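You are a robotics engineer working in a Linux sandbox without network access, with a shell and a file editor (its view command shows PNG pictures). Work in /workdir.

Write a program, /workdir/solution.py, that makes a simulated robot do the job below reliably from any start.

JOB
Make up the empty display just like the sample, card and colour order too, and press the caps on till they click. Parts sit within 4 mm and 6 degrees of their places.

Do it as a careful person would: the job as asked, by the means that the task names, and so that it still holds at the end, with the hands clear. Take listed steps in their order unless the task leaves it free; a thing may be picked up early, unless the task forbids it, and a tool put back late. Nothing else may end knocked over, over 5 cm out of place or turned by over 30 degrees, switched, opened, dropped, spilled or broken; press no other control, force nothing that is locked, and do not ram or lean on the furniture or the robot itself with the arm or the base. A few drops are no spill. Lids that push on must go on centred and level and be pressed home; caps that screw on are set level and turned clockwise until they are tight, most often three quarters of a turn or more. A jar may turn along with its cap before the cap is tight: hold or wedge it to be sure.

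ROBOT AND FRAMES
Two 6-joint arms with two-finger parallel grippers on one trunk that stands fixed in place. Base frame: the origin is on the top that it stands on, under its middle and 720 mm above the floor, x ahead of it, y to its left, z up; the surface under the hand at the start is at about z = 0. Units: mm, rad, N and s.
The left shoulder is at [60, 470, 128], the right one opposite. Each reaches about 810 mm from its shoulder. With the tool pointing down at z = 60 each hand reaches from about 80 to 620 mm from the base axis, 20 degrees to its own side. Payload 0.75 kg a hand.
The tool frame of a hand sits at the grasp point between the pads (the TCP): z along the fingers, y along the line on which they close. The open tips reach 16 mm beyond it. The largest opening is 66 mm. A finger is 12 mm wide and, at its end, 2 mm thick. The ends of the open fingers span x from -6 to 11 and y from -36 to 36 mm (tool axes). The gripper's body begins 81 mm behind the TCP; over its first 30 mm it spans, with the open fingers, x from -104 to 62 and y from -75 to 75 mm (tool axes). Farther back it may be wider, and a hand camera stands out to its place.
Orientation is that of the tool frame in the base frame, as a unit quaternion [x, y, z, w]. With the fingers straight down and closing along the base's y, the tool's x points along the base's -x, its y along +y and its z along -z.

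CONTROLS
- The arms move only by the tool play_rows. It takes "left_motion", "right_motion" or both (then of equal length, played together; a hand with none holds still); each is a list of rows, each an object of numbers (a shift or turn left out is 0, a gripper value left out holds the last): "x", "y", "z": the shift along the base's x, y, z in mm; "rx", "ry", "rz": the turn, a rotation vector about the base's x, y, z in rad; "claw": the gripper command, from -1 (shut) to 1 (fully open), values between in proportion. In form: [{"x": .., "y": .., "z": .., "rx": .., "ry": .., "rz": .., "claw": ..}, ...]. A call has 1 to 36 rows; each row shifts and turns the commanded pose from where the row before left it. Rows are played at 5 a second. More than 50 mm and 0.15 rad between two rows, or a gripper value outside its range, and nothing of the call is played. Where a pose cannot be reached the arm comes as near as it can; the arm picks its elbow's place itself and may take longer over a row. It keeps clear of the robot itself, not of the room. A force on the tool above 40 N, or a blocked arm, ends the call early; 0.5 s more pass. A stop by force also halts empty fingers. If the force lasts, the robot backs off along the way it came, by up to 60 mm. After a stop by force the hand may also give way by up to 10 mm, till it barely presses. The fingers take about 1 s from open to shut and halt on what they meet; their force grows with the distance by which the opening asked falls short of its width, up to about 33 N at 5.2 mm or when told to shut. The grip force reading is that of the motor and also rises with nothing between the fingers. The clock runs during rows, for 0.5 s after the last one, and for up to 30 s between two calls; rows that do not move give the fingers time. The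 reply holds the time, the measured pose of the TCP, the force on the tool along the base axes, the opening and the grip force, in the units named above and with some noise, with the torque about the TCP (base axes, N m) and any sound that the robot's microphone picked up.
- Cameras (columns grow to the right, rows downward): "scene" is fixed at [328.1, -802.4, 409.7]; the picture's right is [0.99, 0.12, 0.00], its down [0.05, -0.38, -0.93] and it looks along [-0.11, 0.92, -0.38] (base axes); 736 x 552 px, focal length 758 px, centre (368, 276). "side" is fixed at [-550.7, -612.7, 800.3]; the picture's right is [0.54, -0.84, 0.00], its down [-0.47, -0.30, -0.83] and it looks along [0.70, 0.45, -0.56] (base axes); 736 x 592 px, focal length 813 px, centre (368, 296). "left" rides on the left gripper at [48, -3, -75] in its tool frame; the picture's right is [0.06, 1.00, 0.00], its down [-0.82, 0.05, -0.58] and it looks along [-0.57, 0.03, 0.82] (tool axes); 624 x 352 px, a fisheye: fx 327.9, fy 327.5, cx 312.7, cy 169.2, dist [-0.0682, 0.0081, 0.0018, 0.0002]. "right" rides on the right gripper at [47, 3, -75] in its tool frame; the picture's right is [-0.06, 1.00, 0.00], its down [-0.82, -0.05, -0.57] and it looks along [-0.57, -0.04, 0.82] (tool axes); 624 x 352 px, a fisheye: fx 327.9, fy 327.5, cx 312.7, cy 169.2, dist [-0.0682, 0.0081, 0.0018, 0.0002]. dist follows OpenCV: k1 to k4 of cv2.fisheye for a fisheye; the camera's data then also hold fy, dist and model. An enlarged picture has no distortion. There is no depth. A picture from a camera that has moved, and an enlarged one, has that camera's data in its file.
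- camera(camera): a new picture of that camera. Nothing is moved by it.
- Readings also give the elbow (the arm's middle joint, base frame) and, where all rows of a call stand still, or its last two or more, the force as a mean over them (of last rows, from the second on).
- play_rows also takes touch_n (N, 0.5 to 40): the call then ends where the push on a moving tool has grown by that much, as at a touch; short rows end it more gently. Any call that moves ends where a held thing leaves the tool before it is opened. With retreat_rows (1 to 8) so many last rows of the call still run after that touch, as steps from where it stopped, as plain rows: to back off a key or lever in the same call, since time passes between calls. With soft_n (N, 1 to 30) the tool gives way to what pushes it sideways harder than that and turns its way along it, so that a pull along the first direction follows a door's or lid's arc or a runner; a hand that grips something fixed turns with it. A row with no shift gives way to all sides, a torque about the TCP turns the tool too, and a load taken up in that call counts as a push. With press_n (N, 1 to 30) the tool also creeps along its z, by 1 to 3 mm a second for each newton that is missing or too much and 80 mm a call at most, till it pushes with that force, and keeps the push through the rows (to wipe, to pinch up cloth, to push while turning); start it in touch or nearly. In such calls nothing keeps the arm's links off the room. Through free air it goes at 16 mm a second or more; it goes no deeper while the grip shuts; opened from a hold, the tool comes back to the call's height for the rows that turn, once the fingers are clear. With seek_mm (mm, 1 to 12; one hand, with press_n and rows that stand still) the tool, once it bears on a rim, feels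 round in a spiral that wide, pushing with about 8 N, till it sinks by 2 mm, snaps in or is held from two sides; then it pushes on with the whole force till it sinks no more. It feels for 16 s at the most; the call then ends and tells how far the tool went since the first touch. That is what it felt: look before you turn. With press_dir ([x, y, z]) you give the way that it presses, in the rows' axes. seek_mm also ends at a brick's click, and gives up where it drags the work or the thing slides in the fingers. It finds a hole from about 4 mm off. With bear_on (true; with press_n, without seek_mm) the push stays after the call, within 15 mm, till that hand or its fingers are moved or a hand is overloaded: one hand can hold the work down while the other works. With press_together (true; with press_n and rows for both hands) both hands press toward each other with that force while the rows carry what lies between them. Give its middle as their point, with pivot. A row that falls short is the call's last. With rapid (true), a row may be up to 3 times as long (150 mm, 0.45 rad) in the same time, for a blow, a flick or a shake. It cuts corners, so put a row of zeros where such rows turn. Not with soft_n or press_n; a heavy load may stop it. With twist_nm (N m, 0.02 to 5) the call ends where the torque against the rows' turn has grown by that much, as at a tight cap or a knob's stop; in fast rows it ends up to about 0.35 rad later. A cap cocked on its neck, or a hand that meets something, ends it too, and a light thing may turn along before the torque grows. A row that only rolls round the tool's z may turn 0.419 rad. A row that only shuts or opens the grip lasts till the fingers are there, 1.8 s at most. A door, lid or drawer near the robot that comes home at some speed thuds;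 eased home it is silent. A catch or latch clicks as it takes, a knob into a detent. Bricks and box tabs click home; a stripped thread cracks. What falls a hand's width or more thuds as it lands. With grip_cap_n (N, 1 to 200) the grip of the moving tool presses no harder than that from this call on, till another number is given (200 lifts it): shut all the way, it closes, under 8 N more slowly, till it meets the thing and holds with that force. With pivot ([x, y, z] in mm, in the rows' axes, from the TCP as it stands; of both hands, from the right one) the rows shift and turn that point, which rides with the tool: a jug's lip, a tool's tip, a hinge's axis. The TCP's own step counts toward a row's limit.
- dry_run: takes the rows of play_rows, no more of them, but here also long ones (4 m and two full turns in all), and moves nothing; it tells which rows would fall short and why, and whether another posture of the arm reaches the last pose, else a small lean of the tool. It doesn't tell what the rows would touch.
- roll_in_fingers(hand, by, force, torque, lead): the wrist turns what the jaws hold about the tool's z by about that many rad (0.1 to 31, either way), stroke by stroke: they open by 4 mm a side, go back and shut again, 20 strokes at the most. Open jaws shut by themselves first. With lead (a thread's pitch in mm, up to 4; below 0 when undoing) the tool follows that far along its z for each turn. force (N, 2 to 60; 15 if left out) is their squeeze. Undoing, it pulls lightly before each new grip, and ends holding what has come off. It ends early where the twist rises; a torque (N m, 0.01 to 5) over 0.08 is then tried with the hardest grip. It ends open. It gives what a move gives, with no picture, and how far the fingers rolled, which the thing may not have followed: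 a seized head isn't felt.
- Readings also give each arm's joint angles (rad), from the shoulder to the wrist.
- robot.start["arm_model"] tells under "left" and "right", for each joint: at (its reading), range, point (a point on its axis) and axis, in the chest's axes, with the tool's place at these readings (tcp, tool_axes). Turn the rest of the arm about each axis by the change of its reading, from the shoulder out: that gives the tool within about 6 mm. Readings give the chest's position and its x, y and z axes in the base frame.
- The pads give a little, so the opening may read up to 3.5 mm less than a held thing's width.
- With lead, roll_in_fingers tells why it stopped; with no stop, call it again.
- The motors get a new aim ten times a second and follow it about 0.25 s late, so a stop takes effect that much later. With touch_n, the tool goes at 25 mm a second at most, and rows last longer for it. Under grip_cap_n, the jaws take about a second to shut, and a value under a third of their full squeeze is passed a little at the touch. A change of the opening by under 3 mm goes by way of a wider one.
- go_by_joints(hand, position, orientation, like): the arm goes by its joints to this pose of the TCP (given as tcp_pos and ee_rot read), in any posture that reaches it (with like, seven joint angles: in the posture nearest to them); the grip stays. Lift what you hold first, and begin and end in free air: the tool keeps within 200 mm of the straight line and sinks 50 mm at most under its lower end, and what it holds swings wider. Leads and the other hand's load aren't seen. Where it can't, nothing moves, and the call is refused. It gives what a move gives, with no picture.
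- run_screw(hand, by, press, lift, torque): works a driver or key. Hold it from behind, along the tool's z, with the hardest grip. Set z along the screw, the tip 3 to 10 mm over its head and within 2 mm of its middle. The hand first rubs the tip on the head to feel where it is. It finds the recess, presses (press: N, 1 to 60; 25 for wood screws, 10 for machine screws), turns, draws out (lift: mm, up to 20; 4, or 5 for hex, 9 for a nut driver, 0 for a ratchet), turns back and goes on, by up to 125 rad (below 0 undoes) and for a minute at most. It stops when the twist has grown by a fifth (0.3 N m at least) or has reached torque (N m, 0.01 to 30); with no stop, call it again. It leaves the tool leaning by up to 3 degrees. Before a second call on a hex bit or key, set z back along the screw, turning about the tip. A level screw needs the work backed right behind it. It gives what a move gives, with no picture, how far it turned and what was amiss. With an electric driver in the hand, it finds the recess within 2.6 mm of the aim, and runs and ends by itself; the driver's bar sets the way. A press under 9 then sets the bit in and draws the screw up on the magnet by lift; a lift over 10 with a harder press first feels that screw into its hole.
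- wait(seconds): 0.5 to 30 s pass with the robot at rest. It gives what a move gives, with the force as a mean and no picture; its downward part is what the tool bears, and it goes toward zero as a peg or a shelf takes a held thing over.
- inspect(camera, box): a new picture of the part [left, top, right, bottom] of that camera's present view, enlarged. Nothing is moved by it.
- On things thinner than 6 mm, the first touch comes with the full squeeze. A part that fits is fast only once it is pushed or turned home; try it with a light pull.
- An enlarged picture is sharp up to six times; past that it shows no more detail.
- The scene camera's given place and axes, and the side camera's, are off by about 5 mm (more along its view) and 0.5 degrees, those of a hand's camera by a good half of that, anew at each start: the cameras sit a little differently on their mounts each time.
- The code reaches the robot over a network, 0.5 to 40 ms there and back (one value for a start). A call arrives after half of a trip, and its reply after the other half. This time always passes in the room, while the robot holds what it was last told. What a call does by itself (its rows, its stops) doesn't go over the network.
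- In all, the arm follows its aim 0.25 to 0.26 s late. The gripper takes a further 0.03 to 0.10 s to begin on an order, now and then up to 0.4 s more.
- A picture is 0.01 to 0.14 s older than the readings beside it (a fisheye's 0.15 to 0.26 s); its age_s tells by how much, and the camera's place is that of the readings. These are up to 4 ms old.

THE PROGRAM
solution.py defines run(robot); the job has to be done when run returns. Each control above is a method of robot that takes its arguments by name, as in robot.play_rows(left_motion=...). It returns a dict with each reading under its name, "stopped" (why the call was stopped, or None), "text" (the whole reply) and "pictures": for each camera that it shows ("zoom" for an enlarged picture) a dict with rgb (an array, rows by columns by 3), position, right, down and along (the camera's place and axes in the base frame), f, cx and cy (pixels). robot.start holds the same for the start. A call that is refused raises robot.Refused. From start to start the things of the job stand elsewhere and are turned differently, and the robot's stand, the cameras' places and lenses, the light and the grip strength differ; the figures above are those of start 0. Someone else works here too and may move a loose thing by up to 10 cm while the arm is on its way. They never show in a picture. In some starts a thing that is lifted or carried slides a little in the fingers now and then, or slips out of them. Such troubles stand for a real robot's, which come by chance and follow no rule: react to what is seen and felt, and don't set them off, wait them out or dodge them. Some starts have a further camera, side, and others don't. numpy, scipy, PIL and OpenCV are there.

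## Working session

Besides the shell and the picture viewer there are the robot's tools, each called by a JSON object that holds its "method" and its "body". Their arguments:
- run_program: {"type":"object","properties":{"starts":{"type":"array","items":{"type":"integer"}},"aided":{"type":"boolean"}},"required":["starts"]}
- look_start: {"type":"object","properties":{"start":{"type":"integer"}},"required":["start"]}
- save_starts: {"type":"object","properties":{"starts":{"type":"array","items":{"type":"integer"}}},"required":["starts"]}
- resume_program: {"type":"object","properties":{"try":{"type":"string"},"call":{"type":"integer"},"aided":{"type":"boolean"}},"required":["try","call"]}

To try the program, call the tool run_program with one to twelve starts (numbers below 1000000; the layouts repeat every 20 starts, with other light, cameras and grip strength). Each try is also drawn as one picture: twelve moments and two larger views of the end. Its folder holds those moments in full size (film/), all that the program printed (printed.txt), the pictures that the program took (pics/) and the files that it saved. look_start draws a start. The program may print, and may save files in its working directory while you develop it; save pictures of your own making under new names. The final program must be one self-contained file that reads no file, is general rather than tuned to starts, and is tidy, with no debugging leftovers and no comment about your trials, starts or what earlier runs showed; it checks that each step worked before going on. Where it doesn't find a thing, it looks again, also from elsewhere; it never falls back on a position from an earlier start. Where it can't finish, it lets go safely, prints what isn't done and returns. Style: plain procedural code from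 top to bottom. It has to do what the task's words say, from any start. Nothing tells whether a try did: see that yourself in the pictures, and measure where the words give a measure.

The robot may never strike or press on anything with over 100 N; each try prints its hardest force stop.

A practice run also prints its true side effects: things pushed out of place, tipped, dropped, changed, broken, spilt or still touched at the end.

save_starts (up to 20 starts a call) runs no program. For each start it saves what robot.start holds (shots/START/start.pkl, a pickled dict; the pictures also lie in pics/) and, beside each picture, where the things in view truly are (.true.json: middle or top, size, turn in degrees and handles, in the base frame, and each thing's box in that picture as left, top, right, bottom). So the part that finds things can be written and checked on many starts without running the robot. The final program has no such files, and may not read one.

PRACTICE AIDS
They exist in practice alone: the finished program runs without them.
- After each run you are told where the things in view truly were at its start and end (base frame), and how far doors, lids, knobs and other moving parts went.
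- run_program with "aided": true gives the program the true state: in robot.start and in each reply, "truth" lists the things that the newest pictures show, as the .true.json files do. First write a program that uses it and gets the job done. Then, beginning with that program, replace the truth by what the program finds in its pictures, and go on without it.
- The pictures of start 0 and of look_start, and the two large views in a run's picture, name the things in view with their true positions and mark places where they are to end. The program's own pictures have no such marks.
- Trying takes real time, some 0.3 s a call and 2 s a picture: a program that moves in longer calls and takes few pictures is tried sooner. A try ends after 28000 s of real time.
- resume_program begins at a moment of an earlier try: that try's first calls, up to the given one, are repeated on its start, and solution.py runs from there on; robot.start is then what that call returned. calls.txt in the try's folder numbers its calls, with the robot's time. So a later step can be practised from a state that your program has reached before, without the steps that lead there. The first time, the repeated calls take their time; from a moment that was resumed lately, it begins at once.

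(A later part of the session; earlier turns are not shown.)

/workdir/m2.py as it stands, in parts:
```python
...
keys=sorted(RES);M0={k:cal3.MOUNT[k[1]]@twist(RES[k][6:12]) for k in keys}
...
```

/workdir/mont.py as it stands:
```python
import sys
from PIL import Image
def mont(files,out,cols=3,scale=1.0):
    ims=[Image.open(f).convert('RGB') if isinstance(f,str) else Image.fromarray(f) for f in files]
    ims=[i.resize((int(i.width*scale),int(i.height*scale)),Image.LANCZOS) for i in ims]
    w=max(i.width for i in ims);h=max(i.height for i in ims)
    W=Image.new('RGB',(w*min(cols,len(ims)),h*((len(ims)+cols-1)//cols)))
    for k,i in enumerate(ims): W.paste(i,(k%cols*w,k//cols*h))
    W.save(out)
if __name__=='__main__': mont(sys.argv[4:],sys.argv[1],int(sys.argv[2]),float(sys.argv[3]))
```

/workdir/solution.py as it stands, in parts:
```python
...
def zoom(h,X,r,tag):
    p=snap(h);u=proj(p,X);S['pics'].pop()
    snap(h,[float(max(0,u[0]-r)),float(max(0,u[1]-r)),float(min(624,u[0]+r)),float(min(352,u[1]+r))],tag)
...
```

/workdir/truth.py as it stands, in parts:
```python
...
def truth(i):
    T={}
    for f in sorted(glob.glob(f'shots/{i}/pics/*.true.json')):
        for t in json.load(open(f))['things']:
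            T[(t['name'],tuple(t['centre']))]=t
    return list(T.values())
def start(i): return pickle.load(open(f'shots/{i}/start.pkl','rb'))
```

```bash
cd /workdir && ls && cat kin.py && cat lib0.py
```

```text
__pycache__
an1.py
cal1.py
cal2.py
cal3.py
geo.py
kin.py
lib0.py
m1.py
m2.py
mont.py
pics
plot.py
runs
shots
solution.py
start0
surv.py
truth.py
v
vis.py
import numpy as np
from scipy.spatial.transform import Rotation as Rot
SH={'left':np.array([60.,470,128]),'right':np.array([60.,-470,128])}
UP=np.hypot(59.55,300);UA=np.arctan2(59.55,300);FO=300.;HA=199.7
LO=np.array([-3.054,-1.815,0.035,-3.054,-1.833,-3.054]);HI=np.array([3.054,1.222,3.107,3.054,2.199,3.054])
def rz(a):
    c,s=np.cos(a),np.sin(a);o=np.zeros_like(c);return np.stack([c,-s,o,s,c,o,o,o,o+1],-1).reshape(np.shape(a)+(3,3))
def ry(a):
    c,s=np.cos(a),np.sin(a);o=np.zeros_like(c);return np.stack([c,o,s,o,o+1,o,-s,o,c],-1).reshape(np.shape(a)+(3,3))
def fk(h,q):
    q=np.asarray(q,float);A=rz(q[...,0])@ry(q[...,1]);e=SH[h]+A@np.array([59.55,0,300]);B=A@ry(q[...,2]);w=e+B[...,2]*FO
    R=B@rz(q[...,3])@ry(q[...,4])@rz(q[...,5]);return w+R[...,2]*HA,R,e,w
def ik(h,p,R):
    w=p-R[...,2]*HA-SH[h];a=np.arctan2(w[...,1],w[...,0]);r=np.hypot(w[...,0],w[...,1]);d2=r*r+w[...,2]**2
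    c=(d2-UP*UP-FO*FO)/(2*UP*FO);b=np.arccos(np.clip(c,-1,1))
    s=np.arctan2(r,w[...,2])-np.arctan2(FO*np.sin(b),UP+FO*np.cos(b))-UA;e=b+UA
    M=np.swapaxes(rz(a)@ry(s+e),-1,-2)@R
    return np.stack([a,s,e,np.arctan2(M[...,1,2],M[...,0,2]),np.arccos(np.clip(M[...,2,2],-1,1)),np.arctan2(M[...,2,1],-M[...,2,0])],-1)
def tool(head,phi):
    "head: horizontal direction in which the tool leans (for phi>0); phi>0: small camera on the upper side"
    return rz(np.asarray(head,float)+np.pi)@ry(np.pi+np.asarray(phi,float))
import sys; sys.path.insert(0,'/workdir')
import numpy as np, pickle, time
from kin import *
S={}
LOG=[]
def init(robot):
    S['robot']=robot; take(robot.start); S['cmd']={h:S['pose'][h] for h in SH}
def take(r):
    if 'left_tcp_pos' in r:
        S['r']=r; S['pose']={h:(np.array(r[h+'_tcp_pos']),Rot.from_quat(r[h+'_ee_rot']).as_matrix()) for h in SH}
    return r
def qm(h): return ik(h,*S['pose'][h])
def qc(h): return ik(h,*S['cmd'][h])
def play(h,poses,claw=None,**k):
    for i in range(0,len(poses),36):
        rows=[]
        for p,R in poses[i:i+36]:
            d=p-S['cmd'][h][0];r=Rot.from_matrix(R@S['cmd'][h][1].T).as_rotvec()
            row=dict(zip(('x','y','z','rx','ry','rz'),map(float,[*d,*r])))
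            if claw is not None: row['claw']=claw
            rows.append(row);S['cmd'][h]=(p,R)
        r=take(S['robot'].play_rows(**{h+'_motion':rows},**k))
        LOG.append(dict(h=h,qc=qc(h),qm=qm(h),r={a:b for a,b in r.items() if a not in('pictures','truth')}))
        if r['stopped']: print('stopped',r['stopped']);break
    return r
def jmove(h,q,step=35,still=0,**k):
    q0=qc(h);t=np.linspace(0,1,200)[:,None];p,R,_,_=fk(h,q0+t*(q-q0))
    d=np.maximum(np.linalg.norm(np.diff(p,axis=0),axis=1)/step,Rot.from_matrix(R[1:]@R[:-1].transpose(0,2,1)).magnitude()/(step*.0035))
    s=np.r_[0,np.cumsum(d+1e-9)];n=int(np.ceil(s[-1]));tt=np.interp(np.arange(1,n+1)/n*s[-1],s,t[:,0])
    p,R,_,_=fk(h,q0+tt[:,None]*(q-q0));P=list(zip(p,R))
    return play(h,P+P[-1:]*still,**k)
def lmove(h,p,step=20,still=0,**k):
    p0,R=S['cmd'][h];n=max(1,int(np.ceil(np.linalg.norm(p-p0)/step)));P=[(p0+(p-p0)*(i+1)/n,R) for i in range(n)]
    return play(h,P+P[-1:]*still,**k)
def snap(cam,box=None,tag=''):
    r=S['robot'].camera(camera=cam) if box is None else S['robot'].inspect(camera=cam,box=box)
    p=list(r['pictures'].values())[0]
    S.setdefault('pics',[]).append(dict(p,cam=cam,tag=tag,pose=S['pose'],cmd=dict(S['cmd']),opening={h:S['r'][h+'_opening'] for h in SH},joints={h:S['r'][h+'_joint angles'] for h in SH}))
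    return p
def dump():
    pickle.dump(dict(log=LOG,pics=S.get('pics',[]),truth=S['robot'].start.get('truth')),open('log.pkl','wb'))
def radial(h,p): return np.arctan2(p[1]-SH[h][1],p[0]-SH[h][0])
```

```bash
cd /workdir && cat vis.py && cat cal3.py && cat truth.py && cat geo.py
```

```text
import numpy as np, cv2
from scipy.spatial.transform import Rotation
from kin import *

def pose(R=np.eye(3), p=(0, 0, 0)):
    T = np.eye(4); T[:3, :3] = R; T[:3, 3] = p
    return T
def flat(x, y, yaw, z=0.0): return pose(rz(yaw), (x, y, z))
def inv(T): return pose(T[:3, :3].T, -T[:3, :3].T @ T[:3, 3])
def apply(T, X): return np.asarray(X, float) @ T[:3, :3].T + T[:3, 3]
def twist(v): return pose(Rotation.from_rotvec(v[3:]).as_matrix(), v[:3])
def untwist(T): return np.r_[T[:3, 3], Rotation.from_matrix(T[:3, :3]).as_rotvec()]
def unit(v): return v / (np.linalg.norm(v, axis=-1, keepdims=True) + 1e-12)

WARM, DARK, LIGHT, ANY = (.7, 0, -.7), (-.6, -.6, -.5), (.6, .6, .5), (0, 0, 0)
TINT = {'brown': (.7, 0, -.7), 'pink': (.8, -.55, .2), 'white': LIGHT, 'green': (-.6, .75, -.25)}
def box(size, tint, z0=0., x=0., y=0.): return dict(form='box', mid=np.array([x, y, z0 + size[2] / 2]), half=np.array(size) / 2, tint=tint)
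def rod(x, y, z0, z1, r0, r1, tint, clear=False): return dict(form='rod', x=x, y=y, z0=z0, z1=z1, r0=r0, r1=r1, tint=tint, clear=clear)
def hole(x, y, z, r): return dict(form='hole', x=x, y=y, z=z, r=r, tint=DARK)
def slot(y, z, length, width): return dict(form='slot', y=y, z=z, half=np.array([length, width]) / 2, tint=DARK)
HX = (-69., -23., 23., 69.); HY = -16.; SY = 28.
GRID = [(-25., 25.), (-25., -25.), (25., 25.), (25., -25.)]
SHAPES = {
    'block': [box((200, 85, 31.7), WARM, 2.3)] + [hole(x, HY, 34, 11.05) for x in HX] + [slot(SY, 34, 121.4, 3.4)],
    'sample': [box((200, 85, 34), WARM)] + [rod(x, HY, 34, 103, 13, 13, None) for x in HX] + [box((120, 2, 119), None, 34, y=SY)],
    'tube rack': [box((95, 95, 29.2), ANY, .8)] + [hole(x, y, 30, 11.7) for x, y in GRID],
    'cone rack': [box((90, 90, 27.6), WARM, .4)],
    'holder': [box((140, 50, 23), WARM, 1)],
    'card': [box((120, 2, 145), ANY)],
    'tube': [rod(0, 0, 0, 94, 11, 11, LIGHT, True)],
}
for c in TINT:
    SHAPES[c + ' cap'] = [rod(0, 0, 0, 16, 13, 13, TINT[c])]
    SHAPES[c + ' cone'] = [rod(0, 0, 0, 84, 3, 6, ANY)]

def line(a, b, inward, gap, tint):
    n = max(2, int(np.linalg.norm(b - a) / gap))
    X = a + (b - a) * ((np.arange(n) + .5) / n)[:, None]
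    return np.hstack([X, np.tile(np.r_[unit(b - a), inward, tint], (n, 1))])
def ring(x, y, z, r, gap, tint, keep=None):
    n = int(np.clip(2 * np.pi * r / gap * 1.5, 12, 60)); a = np.arange(n) * 2 * np.pi / n
    out = np.stack([np.cos(a), np.sin(a), 0 * a], -1)
    E = np.hstack([out * r + [x, y, z], np.cross([0, 0, 1], out), -out, np.tile(tint, (n, 1))])
    return E, out
def outline(s, eye, gap):
    """Edge samples of a shape seen from eye: rows of point, tangent, inward direction, tint."""
    E = []
    if s['tint'] is None: return np.zeros((0, 12))
    if s['form'] == 'box':
        e = eye - s['mid']; h = s['half']; I = np.eye(3)
        for k in range(3):
            i, j = (k + 1) % 3, (k + 2) % 3
            if h[k] < 3: continue
            for a in (-1, 1):
                for b in (-1, 1):
                    fi, fj = a * e[i] > h[i], b * e[j] > h[j]
                    if fi or fj:
                        c = s['mid'] + a * h[i] * I[i] + b * h[j] * I[j]
                        E.append(line(c - h[k] * I[k], c + h[k] * I[k], -a * I[i] - b * I[j], gap, ANY if fi and fj else s['tint']))
    elif s['form'] == 'hole' and eye[2] > s['z']:
        E.append(ring(s['x'], s['y'], s['z'], s['r'], gap, s['tint'])[0])
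    elif s['form'] == 'slot' and eye[2] > s['z']:
        c = np.array([0, s['y'], s['z']]); u, v = np.array([s['half'][0], 0, 0]), np.array([0, s['half'][1], 0])
        for a in (-1, 1):
            E += [line(c + a * v - u, c + a * v + u, -a * unit(v), gap, s['tint']), line(c + a * u - v * .6, c + a * u + v * .6, -a * unit(u), gap, s['tint'])]
    elif s['form'] == 'rod':
        e = eye[:2] - [s['x'], s['y']]; slope = (s['r1'] - s['r0']) / (s['z1'] - s['z0'])
        cos = (s['r0'] + slope * (eye[2] - s['z0'])) / (np.linalg.norm(e) + 1e-9)
        if abs(cos) < 1:
            for a in np.arctan2(e[1], e[0]) + np.arccos(cos) * np.array([-1, 1]):
                o = np.array([np.cos(a), np.sin(a), 0])
                E.append(line(o * s['r0'] + [s['x'], s['y'], s['z0']], o * s['r1'] + [s['x'], s['y'], s['z1']], -o, gap, s['tint']))
        for z, r, open_ in ((s['z0'], s['r0'], eye[2] < s['z0']), (s['z1'], s['r1'], eye[2] > s['z1'])):
            R, out = ring(s['x'], s['y'], z, r, gap, s['tint'])
            front = out[:, :2] @ unit(e) > cos
            R[front == open_, 9:] = 0
            E.append(R[front | open_ | s['clear']])
    return np.vstack(E) if E else np.zeros((0, 12))

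def planes(s, margin):
    """A shape as half-spaces n.x <= d."""
    if s['form'] == 'box':
        N = np.vstack([np.eye(3), -np.eye(3)]); return N, N @ s['mid'] + np.tile(s['half'], 2) + margin
    a = np.arange(10) * np.pi / 5; N = np.vstack([np.stack([np.cos(a), np.sin(a), 0 * a], -1), [0, 0, 1], [0, 0, -1]])
    return N, np.r_[N[:10, :2] @ [s['x'], s['y']] + max(s['r0'], s['r1']), s['z1'], -s['z0']] + margin
def finger_planes(side, opening, margin):
    N = np.array([[0, -side, 0], [0, side, .38], [0, side, 0], [1, 0, .47], [-1, 0, .47], [1, 0, 0], [-1, 0, 0], [0, 0, 1], [0, 0, -1]], float)
    w = opening / 2
    return N, np.array([-w, w + 9, w + 22, 15, 12, 30, 30, 16, 65]) + margin
def blocked(eye, X, N, d):
    a = d - N @ eye; b = (X - eye) @ N.T
    with np.errstate(divide='ignore', invalid='ignore'): t = a / b
    return np.where(b < 0, t, 0).max(1) < np.minimum(1, np.where(b > 0, t, 1).min(1))

def project(pic, Y): return Y[..., :2] / np.maximum(Y[..., 2:], 1e-6) * pic['f'] + pic['c']
def edges(pic, C, thing, others, gap_px=5, margin=1.5):
    """Visible edge samples of a thing, in its own frame, for the camera pose C."""
    own = inv(thing['T']) @ C; eye = own[:3, 3]
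    gap = max(.8, gap_px * np.linalg.norm(eye - [0, 0, 25]) / pic['f'])
    parts = [outline(s, eye, gap) for s in thing['shapes']]
    E = np.vstack(parts); owner = np.repeat(np.arange(len(parts)), [len(p) for p in parts])
    Y = apply(inv(own), E[:, :3]); uv = project(pic, Y)
    ok = (Y[:, 2] > 10) & np.all((uv > 5) & (uv < np.array(pic['img'].shape[1::-1]) - 5), 1)
    E, owner = E[ok], owner[ok]; ok = np.ones(len(E), bool)
    for o in others:
        M = inv(o['T']) @ thing['T']; X, e = apply(M, E[:, :3]), apply(M, eye)
        for k, s in enumerate(o['shapes']):
            if s['form'] in ('box', 'rod') and not s.get('clear') and not (o is thing and k == 0):
                ok &= ~blocked(e, X, *planes(s, margin)) | ((owner == k) & (o is thing))
    if pic['mount'] is not None:
        M = pic['mount'] @ inv(own)
        for side in (-1, 1): ok &= ~blocked(pic['mount'][:3, 3], apply(M, E[:, :3]), *finger_planes(side, pic['opening'], pic['margin']))
    return E[ok]
def normals(pic, M, E):
    Y = apply(M, E[:, :3]); uv = project(pic, Y)
    t = unit(project(pic, Y + .05 * E[:, 3:6] @ M[:3, :3].T) - uv); n = t[:, ::-1] * [1, -1]
    n *= np.where(np.sum((project(pic, Y + .05 * E[:, 6:9] @ M[:3, :3].T) - uv) * n, 1) < 0, -1, 1)[:, None]
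    return uv, n, t
def sample(img, P):
    P = (P - .5).astype(np.float32)
    return cv2.remap(img, P[..., 0].reshape(len(P), -1), P[..., 1].reshape(len(P), -1), cv2.INTER_LINEAR, borderMode=cv2.BORDER_REPLICATE).reshape(P.shape[:-1] + img.shape[2:])
def measure(pic, M, E, reach):
    """The best edge point along each sample's normal: its place, the normal and a weight."""
    uv, n, t = normals(pic, M, E)
    s = np.arange(-reach - 1.5, reach + 1.6, .5)
    I = sample(pic['img'], uv[:, None, None] + s[:, None, None] * n[:, None, None] + np.array([-1.5, 0, 1.5])[:, None] * t[:, None, None]).mean(2)
    g = I[:, 4:] - I[:, :-4]; s = s[2:-2]; size = np.linalg.norm(g, axis=2)
    lean = np.einsum('nsc,nc->ns', g, E[:, 9:]) / (size + 1e-6)
    peak = (size[:, 1:-1] >= size[:, :-2]) & (size[:, 1:-1] > size[:, 2:]) & (lean[:, 1:-1] > -.03)
    score = peak * np.sqrt(size[:, 1:-1]) * np.exp(-.5 * (s[1:-1] / reach) ** 2)
    k = score.argmax(1) + 1; i = np.arange(len(E)); a, b, c = size[i, k - 1], size[i, k], size[i, k + 1]
    off = s[k] + .25 * np.clip((a - c) / (a - 2 * b + c - 1e-6), -1, 1)
    return uv + off[:, None] * n, n, np.clip((b - 6) / 30, 0, 1) * (score.max(1) > 0)
def match_map(pic, M, E, reach):
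    """How well the samples meet edges of their direction for each shift of the picture."""
    step = max(1., reach / 20); uv, n, t = normals(pic, M, E)
    small = cv2.GaussianBlur(pic['img'], (0, 0), step); g = np.arange(-20, 21) * reach / 20
    P = uv[:, None, None] + np.stack(np.meshgrid(g, g), -1)
    gx, gy = (sample(cv2.Sobel(small, cv2.CV_32F, *d) * step / 4, P) for d in ((1, 0), (0, 1)))
    gn = gx * n[:, 0, None, None, None] + gy * n[:, 1, None, None, None]
    a = np.sum(gn ** 2, -1); total = np.sum(gx ** 2 + gy ** 2, -1) + 1e-3
    sign = np.einsum('nabc,nc->nab', gn, E[:, 9:]) >= 0
    return (sign * (a / total) ** 4 * a / (a + 60)).mean(0), g
def jacobian(pic, Y, n):
    """Change of the normal residual with the point Y in the camera frame."""
    return pic['f'] / Y[:, 2:] * np.c_[n, -np.sum(n * Y[:, :2], 1) / Y[:, 2]]
def prepare(p, mount=None, opening=0.):
    return dict(img=p['rgb'].astype(np.float32), f=p['f'], c=np.array([p['cx'], p['cy']]), mount=mount, opening=opening, margin=4.,
                C=pose(Rotation.from_matrix(np.array([p['right'], p['down'], p['along']]).T).as_matrix(), p['position']))
def fit_camera(pic, C0, use, others, sd=(10, .05), reaches=(10, 6, 4, 2.5, 2), C=None):
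    C = C0 if C is None else C
    P = np.diag(1 / np.repeat(sd, 3) ** 2.)
    for reach in reaches:
        obs = []
        for th in use:
            E = edges(pic, C, th, others)
            if len(E): obs.append((apply(th['T'], E[:, :3]), *measure(pic, inv(C) @ th['T'], E, reach), th, E))
        if not obs: return C, None, []
        X, m, n, w = (np.concatenate([o[k] for o in obs]) for k in range(4))
        for scale in (reach * .6, reach * .35, reach * .25, reach * .2):
            Y = apply(inv(C), X); r = np.sum((project(pic, Y) - m) * n, 1); g = jacobian(pic, Y, n); J = -np.c_[g, np.cross(Y, g)]
            W = w / (1 + (r / scale) ** 2) ** 2 / (2 * scale) ** 2
            H = J.T @ (J * W[:, None]) + P
            C = C @ twist(-np.linalg.solve(H, J.T @ (W * r) + P @ untwist(inv(C0) @ C)))
    return C, dict(H=H, good=np.mean((abs(r) < .8) & (w > .1)), n=len(r), rms=np.sqrt(np.sum(W * r * r) / W.sum())), obs
def shift_camera(pic, C, use, others, reach):
    best = None
    for roll in (-.06, -.03, 0, .03, .06):
        K = C @ twist([0, 0, 0, 0, 0, roll]); E = []
        for th in use:
            e = edges(pic, K, th, others, 9); R = th['T'][:3, :3]
            E.append(np.c_[apply(th['T'], e[:, :3]), e[:, 3:6] @ R.T, e[:, 6:9] @ R.T, e[:, 9:]])
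        E = np.vstack(E)
        if len(E) < 10: return C
        S, g = match_map(pic, inv(K), E, reach); i, j = np.unravel_index(S.argmax(), S.shape)
        if best is None or S[i, j] > best[0]:
            mid = normals(pic, inv(K), E)[0].mean(0); a, b = (unit(np.r_[(u - pic['c']) / pic['f'], 1]) for u in (mid + [g[j], g[i]], mid))
            best = S[i, j], K @ twist(np.r_[0, 0, 0, np.cross(a, b)])
    return best[1]
def draw(pic, C, things, others=None, k=1):
    im = cv2.resize(np.clip(pic['img'],0,255).astype(np.uint8), None, fx=k, fy=k, interpolation=cv2.INTER_CUBIC)
    for th in things:
        E = edges(pic, C, th, things if others is None else others)
        for u in project(pic, apply(inv(C) @ th['T'], E[:, :3])): cv2.circle(im, tuple(np.round((u * k - .5) * 16).astype(int).tolist()), 14, (0, 255, 255), -1, cv2.LINE_AA, 4)
    return im
def from_truth(T):
    W = {}
    names = {'display block': 'block', 'sample display': 'sample', 'card holder': 'holder', 'header card': 'card', 'clear tube': 'tube'}
    for t in T:
        k = names.get(t['name'], t['name']); key = k if k != 'tube' else 'tube%d' % sum(x[:4] == 'tube' and x != 'tube rack' for x in W)
        W[key] = dict(kind=k, name=key, shapes=SHAPES[k], T=flat(*t['centre'][:2], np.radians(t['yaw']), t['foot_top_z'][0]))
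    return W
import pickle
from vis import *
from scipy.optimize import least_squares
np.set_printoptions(precision=2,suppress=True,linewidth=200)
def mount(h):
    s=1 if h=='left' else -1
    return pose(Rotation.from_matrix(np.array([[.0597*s,.9982,0],[-.8175,.0489*s,-.5738],[-.5738,.0345*s,.8183]]).T*1).as_matrix(),[47.6,-2.8*s,-75.2])
MOUNT={h:mount(h) for h in SH}
def loads(h,q):
    p,R,e,w=fk(h,q);s=SH[h];A=rz(q[0]);B=A@ry(q[1]+q[2]);ax=[np.array([0,0,1.]),A[:,1],A[:,1],B[:,2],(B@rz(q[3]))[:,1],R[:,2]];at=[s,s,e,w,w,w]
    ms=[((s+e)/2,.8,1),((e+w)/2,.7,2),(w+R@[-12,0,90],.7,5)]
    return np.array([sum(np.cross(c-at[j],[0,0,-m*9.81e-3])@ax[j] for c,m,last in ms if j<=last) for j in range(6)])
def model(o,x,kind):
    q=o['q'];L=o['L'];dq=x[:6].copy()
    if kind>=1: dq[1:]+=x[12:17]*L[1:]/[4,2,.5,.5,.1]
    if kind>=9: dq+=x[17:23]*np.tanh((o['qc']-q)/.002)*[1,0,0,0,0,1]+x[17:23]*np.tanh(L/.03)*[0,0,0,1,1,0]
    if kind>=3: dq+=x[23:29]*np.sin(q)+x[29:35]*np.cos(q)
    p,R,_,_=fk(o['h'],q+dq);return pose(R,p+x[17:20]*50)@MOUNT[o['h']]@twist(x[6:12])
RES={}
if __name__=='__main__':
  for st in (2,7,13):
    W,out=pickle.load(open(f'v/calb{st}.pkl','rb'))
    for h in SH:
        O=[o for o in out if o['h']==h]
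        for o in O: o['L']=loads(h,o['q']);o['S']=np.linalg.cholesky(np.linalg.inv(np.linalg.inv(o['H']*2+1e-6*np.eye(6))+np.diag([.5]*3+[.002]*3)**2)).T
        e=np.array([untwist(inv(o['C0'])@o['C']) for o in O]);print(st,h,'raw rms',np.sqrt((e**2).mean(0))*[1,1,1,57.3,57.3,57.3])
        for kind in (1,):
            sd=np.r_[[.05]*6,[4]*3,[.01]*3,[.03]*5,[.02]*6,[.02]*12]
            f=lambda x:np.array([untwist(inv(model(o,x,kind))@o['C']) for o in O])
            r=least_squares(lambda x:np.r_[np.concatenate([o['S']@v for o,v in zip(O,f(x))]),x/sd],np.zeros(35),x_scale=sd,loss='soft_l1',f_scale=2)
            x=r.x;print('  ',kind,'cost %.0f'%r.cost,'mad',1.5*np.median(abs(f(x)),0)*[1,1,1,57.3,57.3,57.3],*(['off',x[:6]*57.3,'cam',x[6:12]*[1,1,1,57.3,57.3,57.3],'sag',x[12:17]*57.3] if kind==1 else []));RES[st,h]=x
  pickle.dump(RES,open('v/res.pkl','wb'))
import json,glob,pickle,numpy as np
def truth(i):
    T={}
    for f in sorted(glob.glob(f'shots/{i}/pics/*.true.json')):
        for t in json.load(open(f))['things']:
            T[(t['name'],tuple(t['centre']))]=t
    return list(T.values())
def start(i): return pickle.load(open(f'shots/{i}/start.pkl','rb'))
import numpy as np, cv2
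from scipy.spatial.transform import Rotation as Rot
def camR(p): return np.array([p['right'],p['down'],p['along']],float)
def proj(p,X,R=None,C=None):
    R=camR(p) if R is None else R; C=np.array(p['position']) if C is None else C
    Y=(np.asarray(X,float)-C)@R.T
    if p.get('model')=='fisheye':
        r=np.hypot(Y[...,0],Y[...,1])+1e-12; th=np.arctan2(r,Y[...,2]); k=p['dist']; t2=th*th
        d=th*(1+t2*(k[0]+t2*(k[1]+t2*(k[2]+t2*k[3]))))
        return np.stack([p['cx']+p['f']*d*Y[...,0]/r,p['cy']+p['fy']*d*Y[...,1]/r],-1)
    return np.stack([p['cx']+p['f']*Y[...,0]/Y[...,2],p['cy']+p['f']*Y[...,1]/Y[...,2]],-1)
def boxlines(t,n=12):
    c=np.array(t['centre']);s=np.array(t['size'])/2;R=Rot.from_euler('z',t['yaw'],degrees=True).as_matrix()
    L=[]
    for ax in range(3):
        o=[a for a in range(3) if a!=ax]
        for i in(-1,1):
            for j in(-1,1):
                P=np.zeros((n,3));P[:,ax]=np.linspace(-1,1,n);P[:,o[0]]=i;P[:,o[1]]=j
                L.append((P*s)@R.T+c)
    return L
import json
from PIL import Image
def loadpic(f):
    p=json.load(open(f.replace('.png','.json')))
    for k in('position','right','down','along'): p[k]=np.array(p[k])
    p['rgb']=np.array(Image.open(f).convert('RGB')); return p
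def Rz(a): return Rot.from_euler('z',a).as_matrix()
def rectify(p,R,C,c,yaw,z,w,h,s=4):
    u,v=np.meshgrid((np.arange(int(w*s))+.5)/s-w/2,h/2-(np.arange(int(h*s))+.5)/s)
    X=np.stack([u,v,np.full_like(u,z)],-1)@Rz(yaw).T+[c[0],c[1],0]
    q=proj(p,X,R,C).astype(np.float32)
    return cv2.remap(p['rgb'],q[...,0]-.5,q[...,1]-.5,cv2.INTER_CUBIC)
```

View /workdir/start0/pics/000_scene.png

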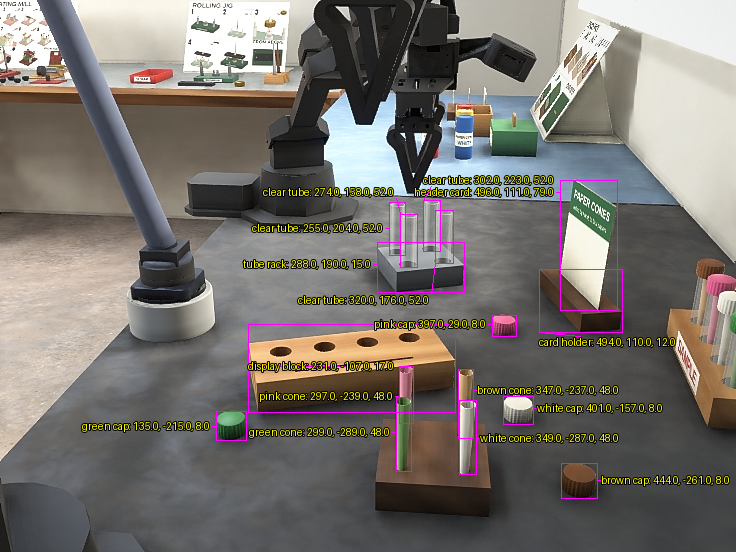

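```bash
cd /workdir && python3 -c "
from truth import *
for t in truth(0): print({k:v for k,v in t.items() if k not in('box',)})
s=start(0); print(s.keys()); print(s['text'][:3000])
" ; cat surv.py; cat m2.py; ls runs; ls v | head -80
```

```text
{'name': 'display block', 'centre': [231.0, -107.0, 17.0], 'size': [200.0, 85.0, 34.0], 'yaw': -160.0, 'tilt': 0, 'foot_top_z': [0.0, 34.0]}
{'name': 'header card', 'centre': [496.0, 111.0, 79.0], 'size': [120.0, 2.0, 145.0], 'yaw': -75.0, 'tilt': 2, 'foot_top_z': [6.0, 151.0]}
{'name': 'clear tube', 'centre': [255.0, 204.0, 52.0], 'size': [22.0, 22.0, 94.0], 'yaw': -68.0, 'tilt': 0, 'foot_top_z': [5.0, 99.0]}
{'name': 'brown cone', 'centre': [347.0, -237.0, 48.0], 'size': [12.0, 12.0, 84.0], 'yaw': -88.0, 'tilt': 0, 'foot_top_z': [6.0, 90.0]}
{'name': 'clear tube', 'centre': [274.0, 158.0, 52.0], 'size': [22.0, 22.0, 94.0], 'yaw': -68.0, 'tilt': 0, 'foot_top_z': [5.0, 99.0]}
{'name': 'pink cone', 'centre': [297.0, -239.0, 48.0], 'size': [12.0, 12.0, 84.0], 'yaw': -88.0, 'tilt': 0, 'foot_top_z': [6.0, 90.0]}
{'name': 'clear tube', 'centre': [302.0, 223.0, 52.0], 'size': [22.0, 22.0, 94.0], 'yaw': -68.0, 'tilt': 0, 'foot_top_z': [5.0, 99.0]}
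{'name': 'white cone', 'centre': [349.0, -287.0, 48.0], 'size': [12.0, 12.0, 84.0], 'yaw': -88.0, 'tilt': 0, 'foot_top_z': [6.0, 90.0]}
{'name': 'clear tube', 'centre': [320.0, 176.0, 52.0], 'size': [22.0, 22.0, 94.0], 'yaw': -68.0, 'tilt': 0, 'foot_top_z': [5.0, 99.0]}
{'name': 'green cone', 'centre': [299.0, -289.0, 48.0], 'size': [12.0, 12.0, 84.0], 'yaw': -88.0, 'tilt': 0, 'foot_top_z': [6.0, 90.0]}
{'name': 'brown cap', 'centre': [444.0, -261.0, 8.0], 'size': [26.0, 26.0, 16.0], 'yaw': -12.0, 'tilt': 0, 'foot_top_z': [0.0, 16.0]}
{'name': 'pink cap', 'centre': [397.0, 29.0, 8.0], 'size': [26.0, 26.0, 16.0], 'yaw': 20.0, 'tilt': 0, 'foot_top_z': [0.0, 16.0]}
{'name': 'white cap', 'centre': [401.0, -157.0, 8.0], 'size': [26.0, 26.0, 16.0], 'yaw': 87.0, 'tilt': 0, 'foot_top_z': [0.0, 16.0]}
{'name': 'green cap', 'centre': [135.0, -215.0, 8.0], 'size': [26.0, 26.0, 16.0], 'yaw': 154.0, 'tilt': 0, 'foot_top_z': [0.0, 16.0]}
{'name': 'tube rack', 'centre': [288.0, 190.0, 15.0], 'size': [95.0, 95.0, 30.0], 'yaw': -68.0, 'tilt': 0, 'foot_top_z': [0.0, 30.0]}
{'name': 'card holder', 'centre': [494.0, 110.0, 12.0], 'size': [140.0, 50.0, 24.0], 'yaw': -75.0, 'tilt': 0, 'foot_top_z': [0.0, 24.0]}
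dict_keys(['stopped', 'text', 'time', 'left_tcp_pos', 'left_ee_rot', 'left_ft_force', 'left_ft_torque', 'left_opening', 'left_grip_force', 'left_joint angles', 'left_elbow', 'right_tcp_pos', 'right_ee_rot', 'right_ft_force', 'right_ft_torque', 'right_opening', 'right_grip_force', 'right_joint angles', 'right_elbow', 'chest position', 'chest axes', 'pictures', 'arm_model'])
time: 0.0
left_tcp_pos: [290.6, -6.7, 207.0]
left_ee_rot: [0.0, 1.0, 0.019, -0.01]
left_ft_force: [-1.1, -0.1, 0.2]
left_ft_torque: [0.15, 0.1, 0.03]
left_opening: 66.0
left_grip_force: 0.0
left_joint angles: [1.121, 0.904, 0.0, 0.182, 0.002, 2.098, 1.119]
left_elbow: [180.4, 221.8, 267.7]
right_tcp_pos: [281.8, -309.7, 329.4]
right_ee_rot: [-0.001, 1.0, -0.003, -0.003]
right_ft_force: [0.4, -0.3, -0.2]
right_ft_torque: [-0.02, -0.01, 0.0]
right_opening: 65.9
right_grip_force: 0.1
right_joint angles: [0.627, -0.227, 0.0, 1.473, -0.002, 1.902, 0.625]
right_elbow: [53.3, -476.4, 434.8]
chest position: [0.1, -0.1, 127.8]
chest axes: [[1.0, 0.0, 0.0], [0.0, 1.0, 0.0], [0.0, 0.0, 1.0]]
import numpy as np
from vis import *; import cal3
np.set_printoptions(precision=2,suppress=True,linewidth=200)
rng=np.random.default_rng(0)
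GP=np.array([[0,36,16],[0,-36,16],[-115,0,-85],[-115,0,-135],[65,0,-70],[0,78,-65],[0,-78,-65],[0,0,-235]])
h='right';M=cal3.MOUNT[h]
gx,gy=np.meshgrid(np.arange(40,620,35.),np.arange(-460,200,35.));X=np.stack([gx.ravel(),gy.ravel(),gx.ravel()*0+20],-1)
X=X[(np.linalg.norm(X[:,:2]-[60,-470],axis=1)>150)&(np.linalg.norm(X[:,:2],axis=1)>85)]
core=(X[:,0]>130)&(X[:,0]<470)&(X[:,1]>-230)&(X[:,1]<150)
def cam(q,x=np.zeros(9)):
    p,R,_,_=fk(h,q+x[:6]);return pose(R,p+x[6:])@M
C=[]
while len(C)<1500:
    p=rng.uniform([120,-400,220],[470,60,380]);R=tool(rng.uniform(-np.pi,np.pi),rng.uniform(-.1,.95));q=ik(h,p,R);p2,R2,e,w=fk(h,q);G=p+GP@R.T
    if np.linalg.norm(p2-p)>1 or G[:,2].min()<205 or G[:,0].max()>490 or G[:,0].min()<90 or np.any(q<LO+.25) or np.any(q>HI-.2) or q[2]<.55 or q[4]<.5 or abs(q[3])>1.1: continue
    K=cam(q);Y=apply(inv(K),X);u=Y[:,:2]/Y[:,2:]
    ok=(Y[:,2]>0)&(abs(u[:,0])<1.0)&(abs(u[:,1])<.6)&((K[2,3]-20)/np.linalg.norm(X-K[:3,3],axis=1)>.62)
    Xt=apply(inv(pose(R,p)),X)
    for s in(-1,1): ok&=~blocked(M[:3,3],Xt,*finger_planes(s,66,5))
    J=np.array([untwist(inv(K)@cam(q,np.eye(9)[i]*1e-4))/1e-4 for i in range(9)]).T/np.r_[[1.]*3,[.003]*3][:,None]
    C.append((q,ok,J.T@J*min(1,ok[core].mean()/.5)**2,p))
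test=[]
while len(test)<40:
    p=rng.uniform([150,-300,20],[480,150,150]);q=ik(h,p,tool(rng.uniform(-np.pi,np.pi),rng.uniform(-.2,.7)))
    if q[2]>.5 and q[4]>.4 and np.all(q<HI): K=cam(q);test.append(np.array([untwist(inv(K)@cam(q,np.eye(9)[i]*1e-4))/1e-4 for i in range(9)]).T/np.r_[[1.]*3,[.003]*3][:,None])
TT=sum(J.T@J for J in test)/40;P0=np.diag(1/np.r_[[.04]*6,[1.5]*3]**2)
def score(S):
    n=sum(C[i][1].astype(int) for i in S);v=np.trace(TT@np.linalg.inv(P0+sum(C[i][2] for i in S)))
    return np.mean(1-.3**n)*10+np.mean(1-.7**n[core])*3-v*.6,v,n
S=list(range(7))
for it in range(5):
    for k in range(7): S[k]=max(range(len(C)),key=lambda i:score(S[:k]+[i]+S[k+1:])[0])
s,v,n=score(S);print(s,v,np.bincount(n),np.bincount(n[core]));print(X[n==0][:,:2].tolist())
for i in sorted(S,key=lambda i:C[i][0][5]): print(C[i][0].round(2).tolist(),C[i][3],C[i][1].mean().round(2))
import pickle,glob
from vis import *; from geo import loadpic
import cal3
from mont import mont
from scipy.optimize import least_squares
np.set_printoptions(precision=2,suppress=True,linewidth=200)
RES=pickle.load(open('v/res.pkl','rb'))
F=sorted(glob.glob('runs/008_start2/pics/*zoom.png'))[:8];P=[]
for i,f in enumerate(F):
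    if i%4==3: continue
    h='left' if i<4 else 'right';p=prepare(loadpic(f));P.append((p,(2,h),[66,43.9,22.1][i%4]))
for st in(2,7,13):
    for p in pickle.load(open(f'runs/007_start{st}/log.pkl','rb'))['pics']:
        if 'dist' not in p and p['cam'] in SH: P.append((prepare(p),(st,p['cam']),p['opening'][p['cam']]))
keys=sorted(RES);M0={k:cal3.MOUNT[k[1]]@twist(RES[k][6:12]) for k in keys}
# points: A tip near-camera outer corner, B outer ridge, C tip inner near, D tip inner far, E inner far edge lower
V=np.array([[6.5,1.5,15.5],[19,12,-12],[6.5,0,15.5],[-2.5,0,15.5],[-16,2,-15]],float);dm=np.zeros((6,3));L=[(0,1,.08,1),(2,3,.2,.8),(3,4,.05,1)]
def E_of(V,s,op):
    U=V*[1,s,1]+[0,s*op/2,0];return np.vstack([np.c_[U[a]+(U[b]-U[a])*np.linspace(t0,t1,n)[:,None],np.tile(np.r_[unit(U[b]-U[a]),d,0,0,0],(n,1))] for (a,b,t0,t1),n,d in zip(L,(14,4,14),([-1,0,0],[0,s,0],[0,s,0]))])
def mats(x): return {k:inv(M0[k]@twist(np.r_[x[15+3*i:18+3*i],0,0,0])) for i,k in enumerate(keys)}
x=np.r_[V.ravel(),dm.ravel()];x0=x.copy()
for reach in (22,14,8,5,3,2,2):
    M=mats(x);obs=[]
    for p,k,op in (P if reach<6 else P[:6]):
        E=np.vstack([E_of(x[:15].reshape(5,3),s,op) for s in(-1,1)]);E[:,9:]=DARK if len(obs)<6 else 0;obs.append((p,k,op,*measure(p,M[k],E,reach)))
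    def res(x):
        M=mats(x);V=x[:15].reshape(5,3);c={};out=[]
        for p,k,op,m,n,w in obs:
            if (k,op,p['f']) not in c: c[k,op,p['f']]=project(p,apply(M[k],np.vstack([E_of(V,s,op)[:,:3] for s in(-1,1)])))
            out.append(np.sum((c[k,op,p['f']]-m)*n,1)*np.sqrt(w)*(1 if p['f']>350 else .4))
        return np.r_[np.concatenate(out),(x-x0)[:15]*.1,x[15:]*.5]
    r=least_squares(res,x,loss='cauchy',f_scale=reach/5,max_nfev=15);x=r.x
print(x[:15].reshape(5,3));print(keys);print(x[15:].reshape(6,3),np.median(abs(r.fun[:384])))
M=mats(x);ims=[]
for p,k,op in (P[0],P[2],P[4]):
    im=p['img'].astype(np.uint8)
    for s in(-1,1):
        for u in project(p,apply(M[k],E_of(x[:15].reshape(5,3),s,op)[:,:3])): cv2.circle(im,(int(u[0]),int(u[1])),1,(0,255,255),-1)
    ims.append(im[180:520])
mont(ims,'v/a.png',3,.8)
002_start2
003_start2
004_start2
005_start0
006_start0
007_start13
007_start2
007_start7
008_start2
a.png
cal13.pkl
cal2.pkl
cal7.pkl
calb13.pkl
calb2.pkl
calb7.pkl
res.pkl
sc0.png
sc1.png
sc2.png
sc3.png
```

```bash
cd /workdir && ls runs/008_start2/pics/*.png | head -40; python3 - <<'E'
import glob,numpy as np
from PIL import Image
from mont import mont
F=sorted(glob.glob('runs/008_start2/pics/*zoom.png'))
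print(len(F))
ims=[np.array(Image.open(f).convert('RGB')) for f in [F[0],F[2]]+F[8:12]]
mont(ims,'v/a.png',3,.8)
E
cat mont.py
```

```text
runs/008_start2/pics/000_left.png
runs/008_start2/pics/000_right.png
runs/008_start2/pics/000_scene.png
runs/008_start2/pics/000_side.png
runs/008_start2/pics/006_zoom.png
runs/008_start2/pics/009_zoom.png
runs/008_start2/pics/011_zoom.png
runs/008_start2/pics/013_zoom.png
runs/008_start2/pics/020_zoom.png
runs/008_start2/pics/022_zoom.png
runs/008_start2/pics/025_zoom.png
runs/008_start2/pics/027_zoom.png
runs/008_start2/pics/033_left.png
runs/008_start2/pics/034_zoom.png
runs/008_start2/pics/039_left.png
runs/008_start2/pics/040_zoom.png
10
import sys
from PIL import Image
def mont(files,out,cols=3,scale=1.0):
    ims=[Image.open(f).convert('RGB') if isinstance(f,str) else Image.fromarray(f) for f in files]
    ims=[i.resize((int(i.width*scale),int(i.height*scale)),Image.LANCZOS) for i in ims]
    w=max(i.width for i in ims);h=max(i.height for i in ims)
    W=Image.new('RGB',(w*min(cols,len(ims)),h*((len(ims)+cols-1)//cols)))
    for k,i in enumerate(ims): W.paste(i,(k%cols*w,k//cols*h))
    W.save(out)
if __name__=='__main__': mont(sys.argv[4:],sys.argv[1],int(sys.argv[2]),float(sys.argv[3]))
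```

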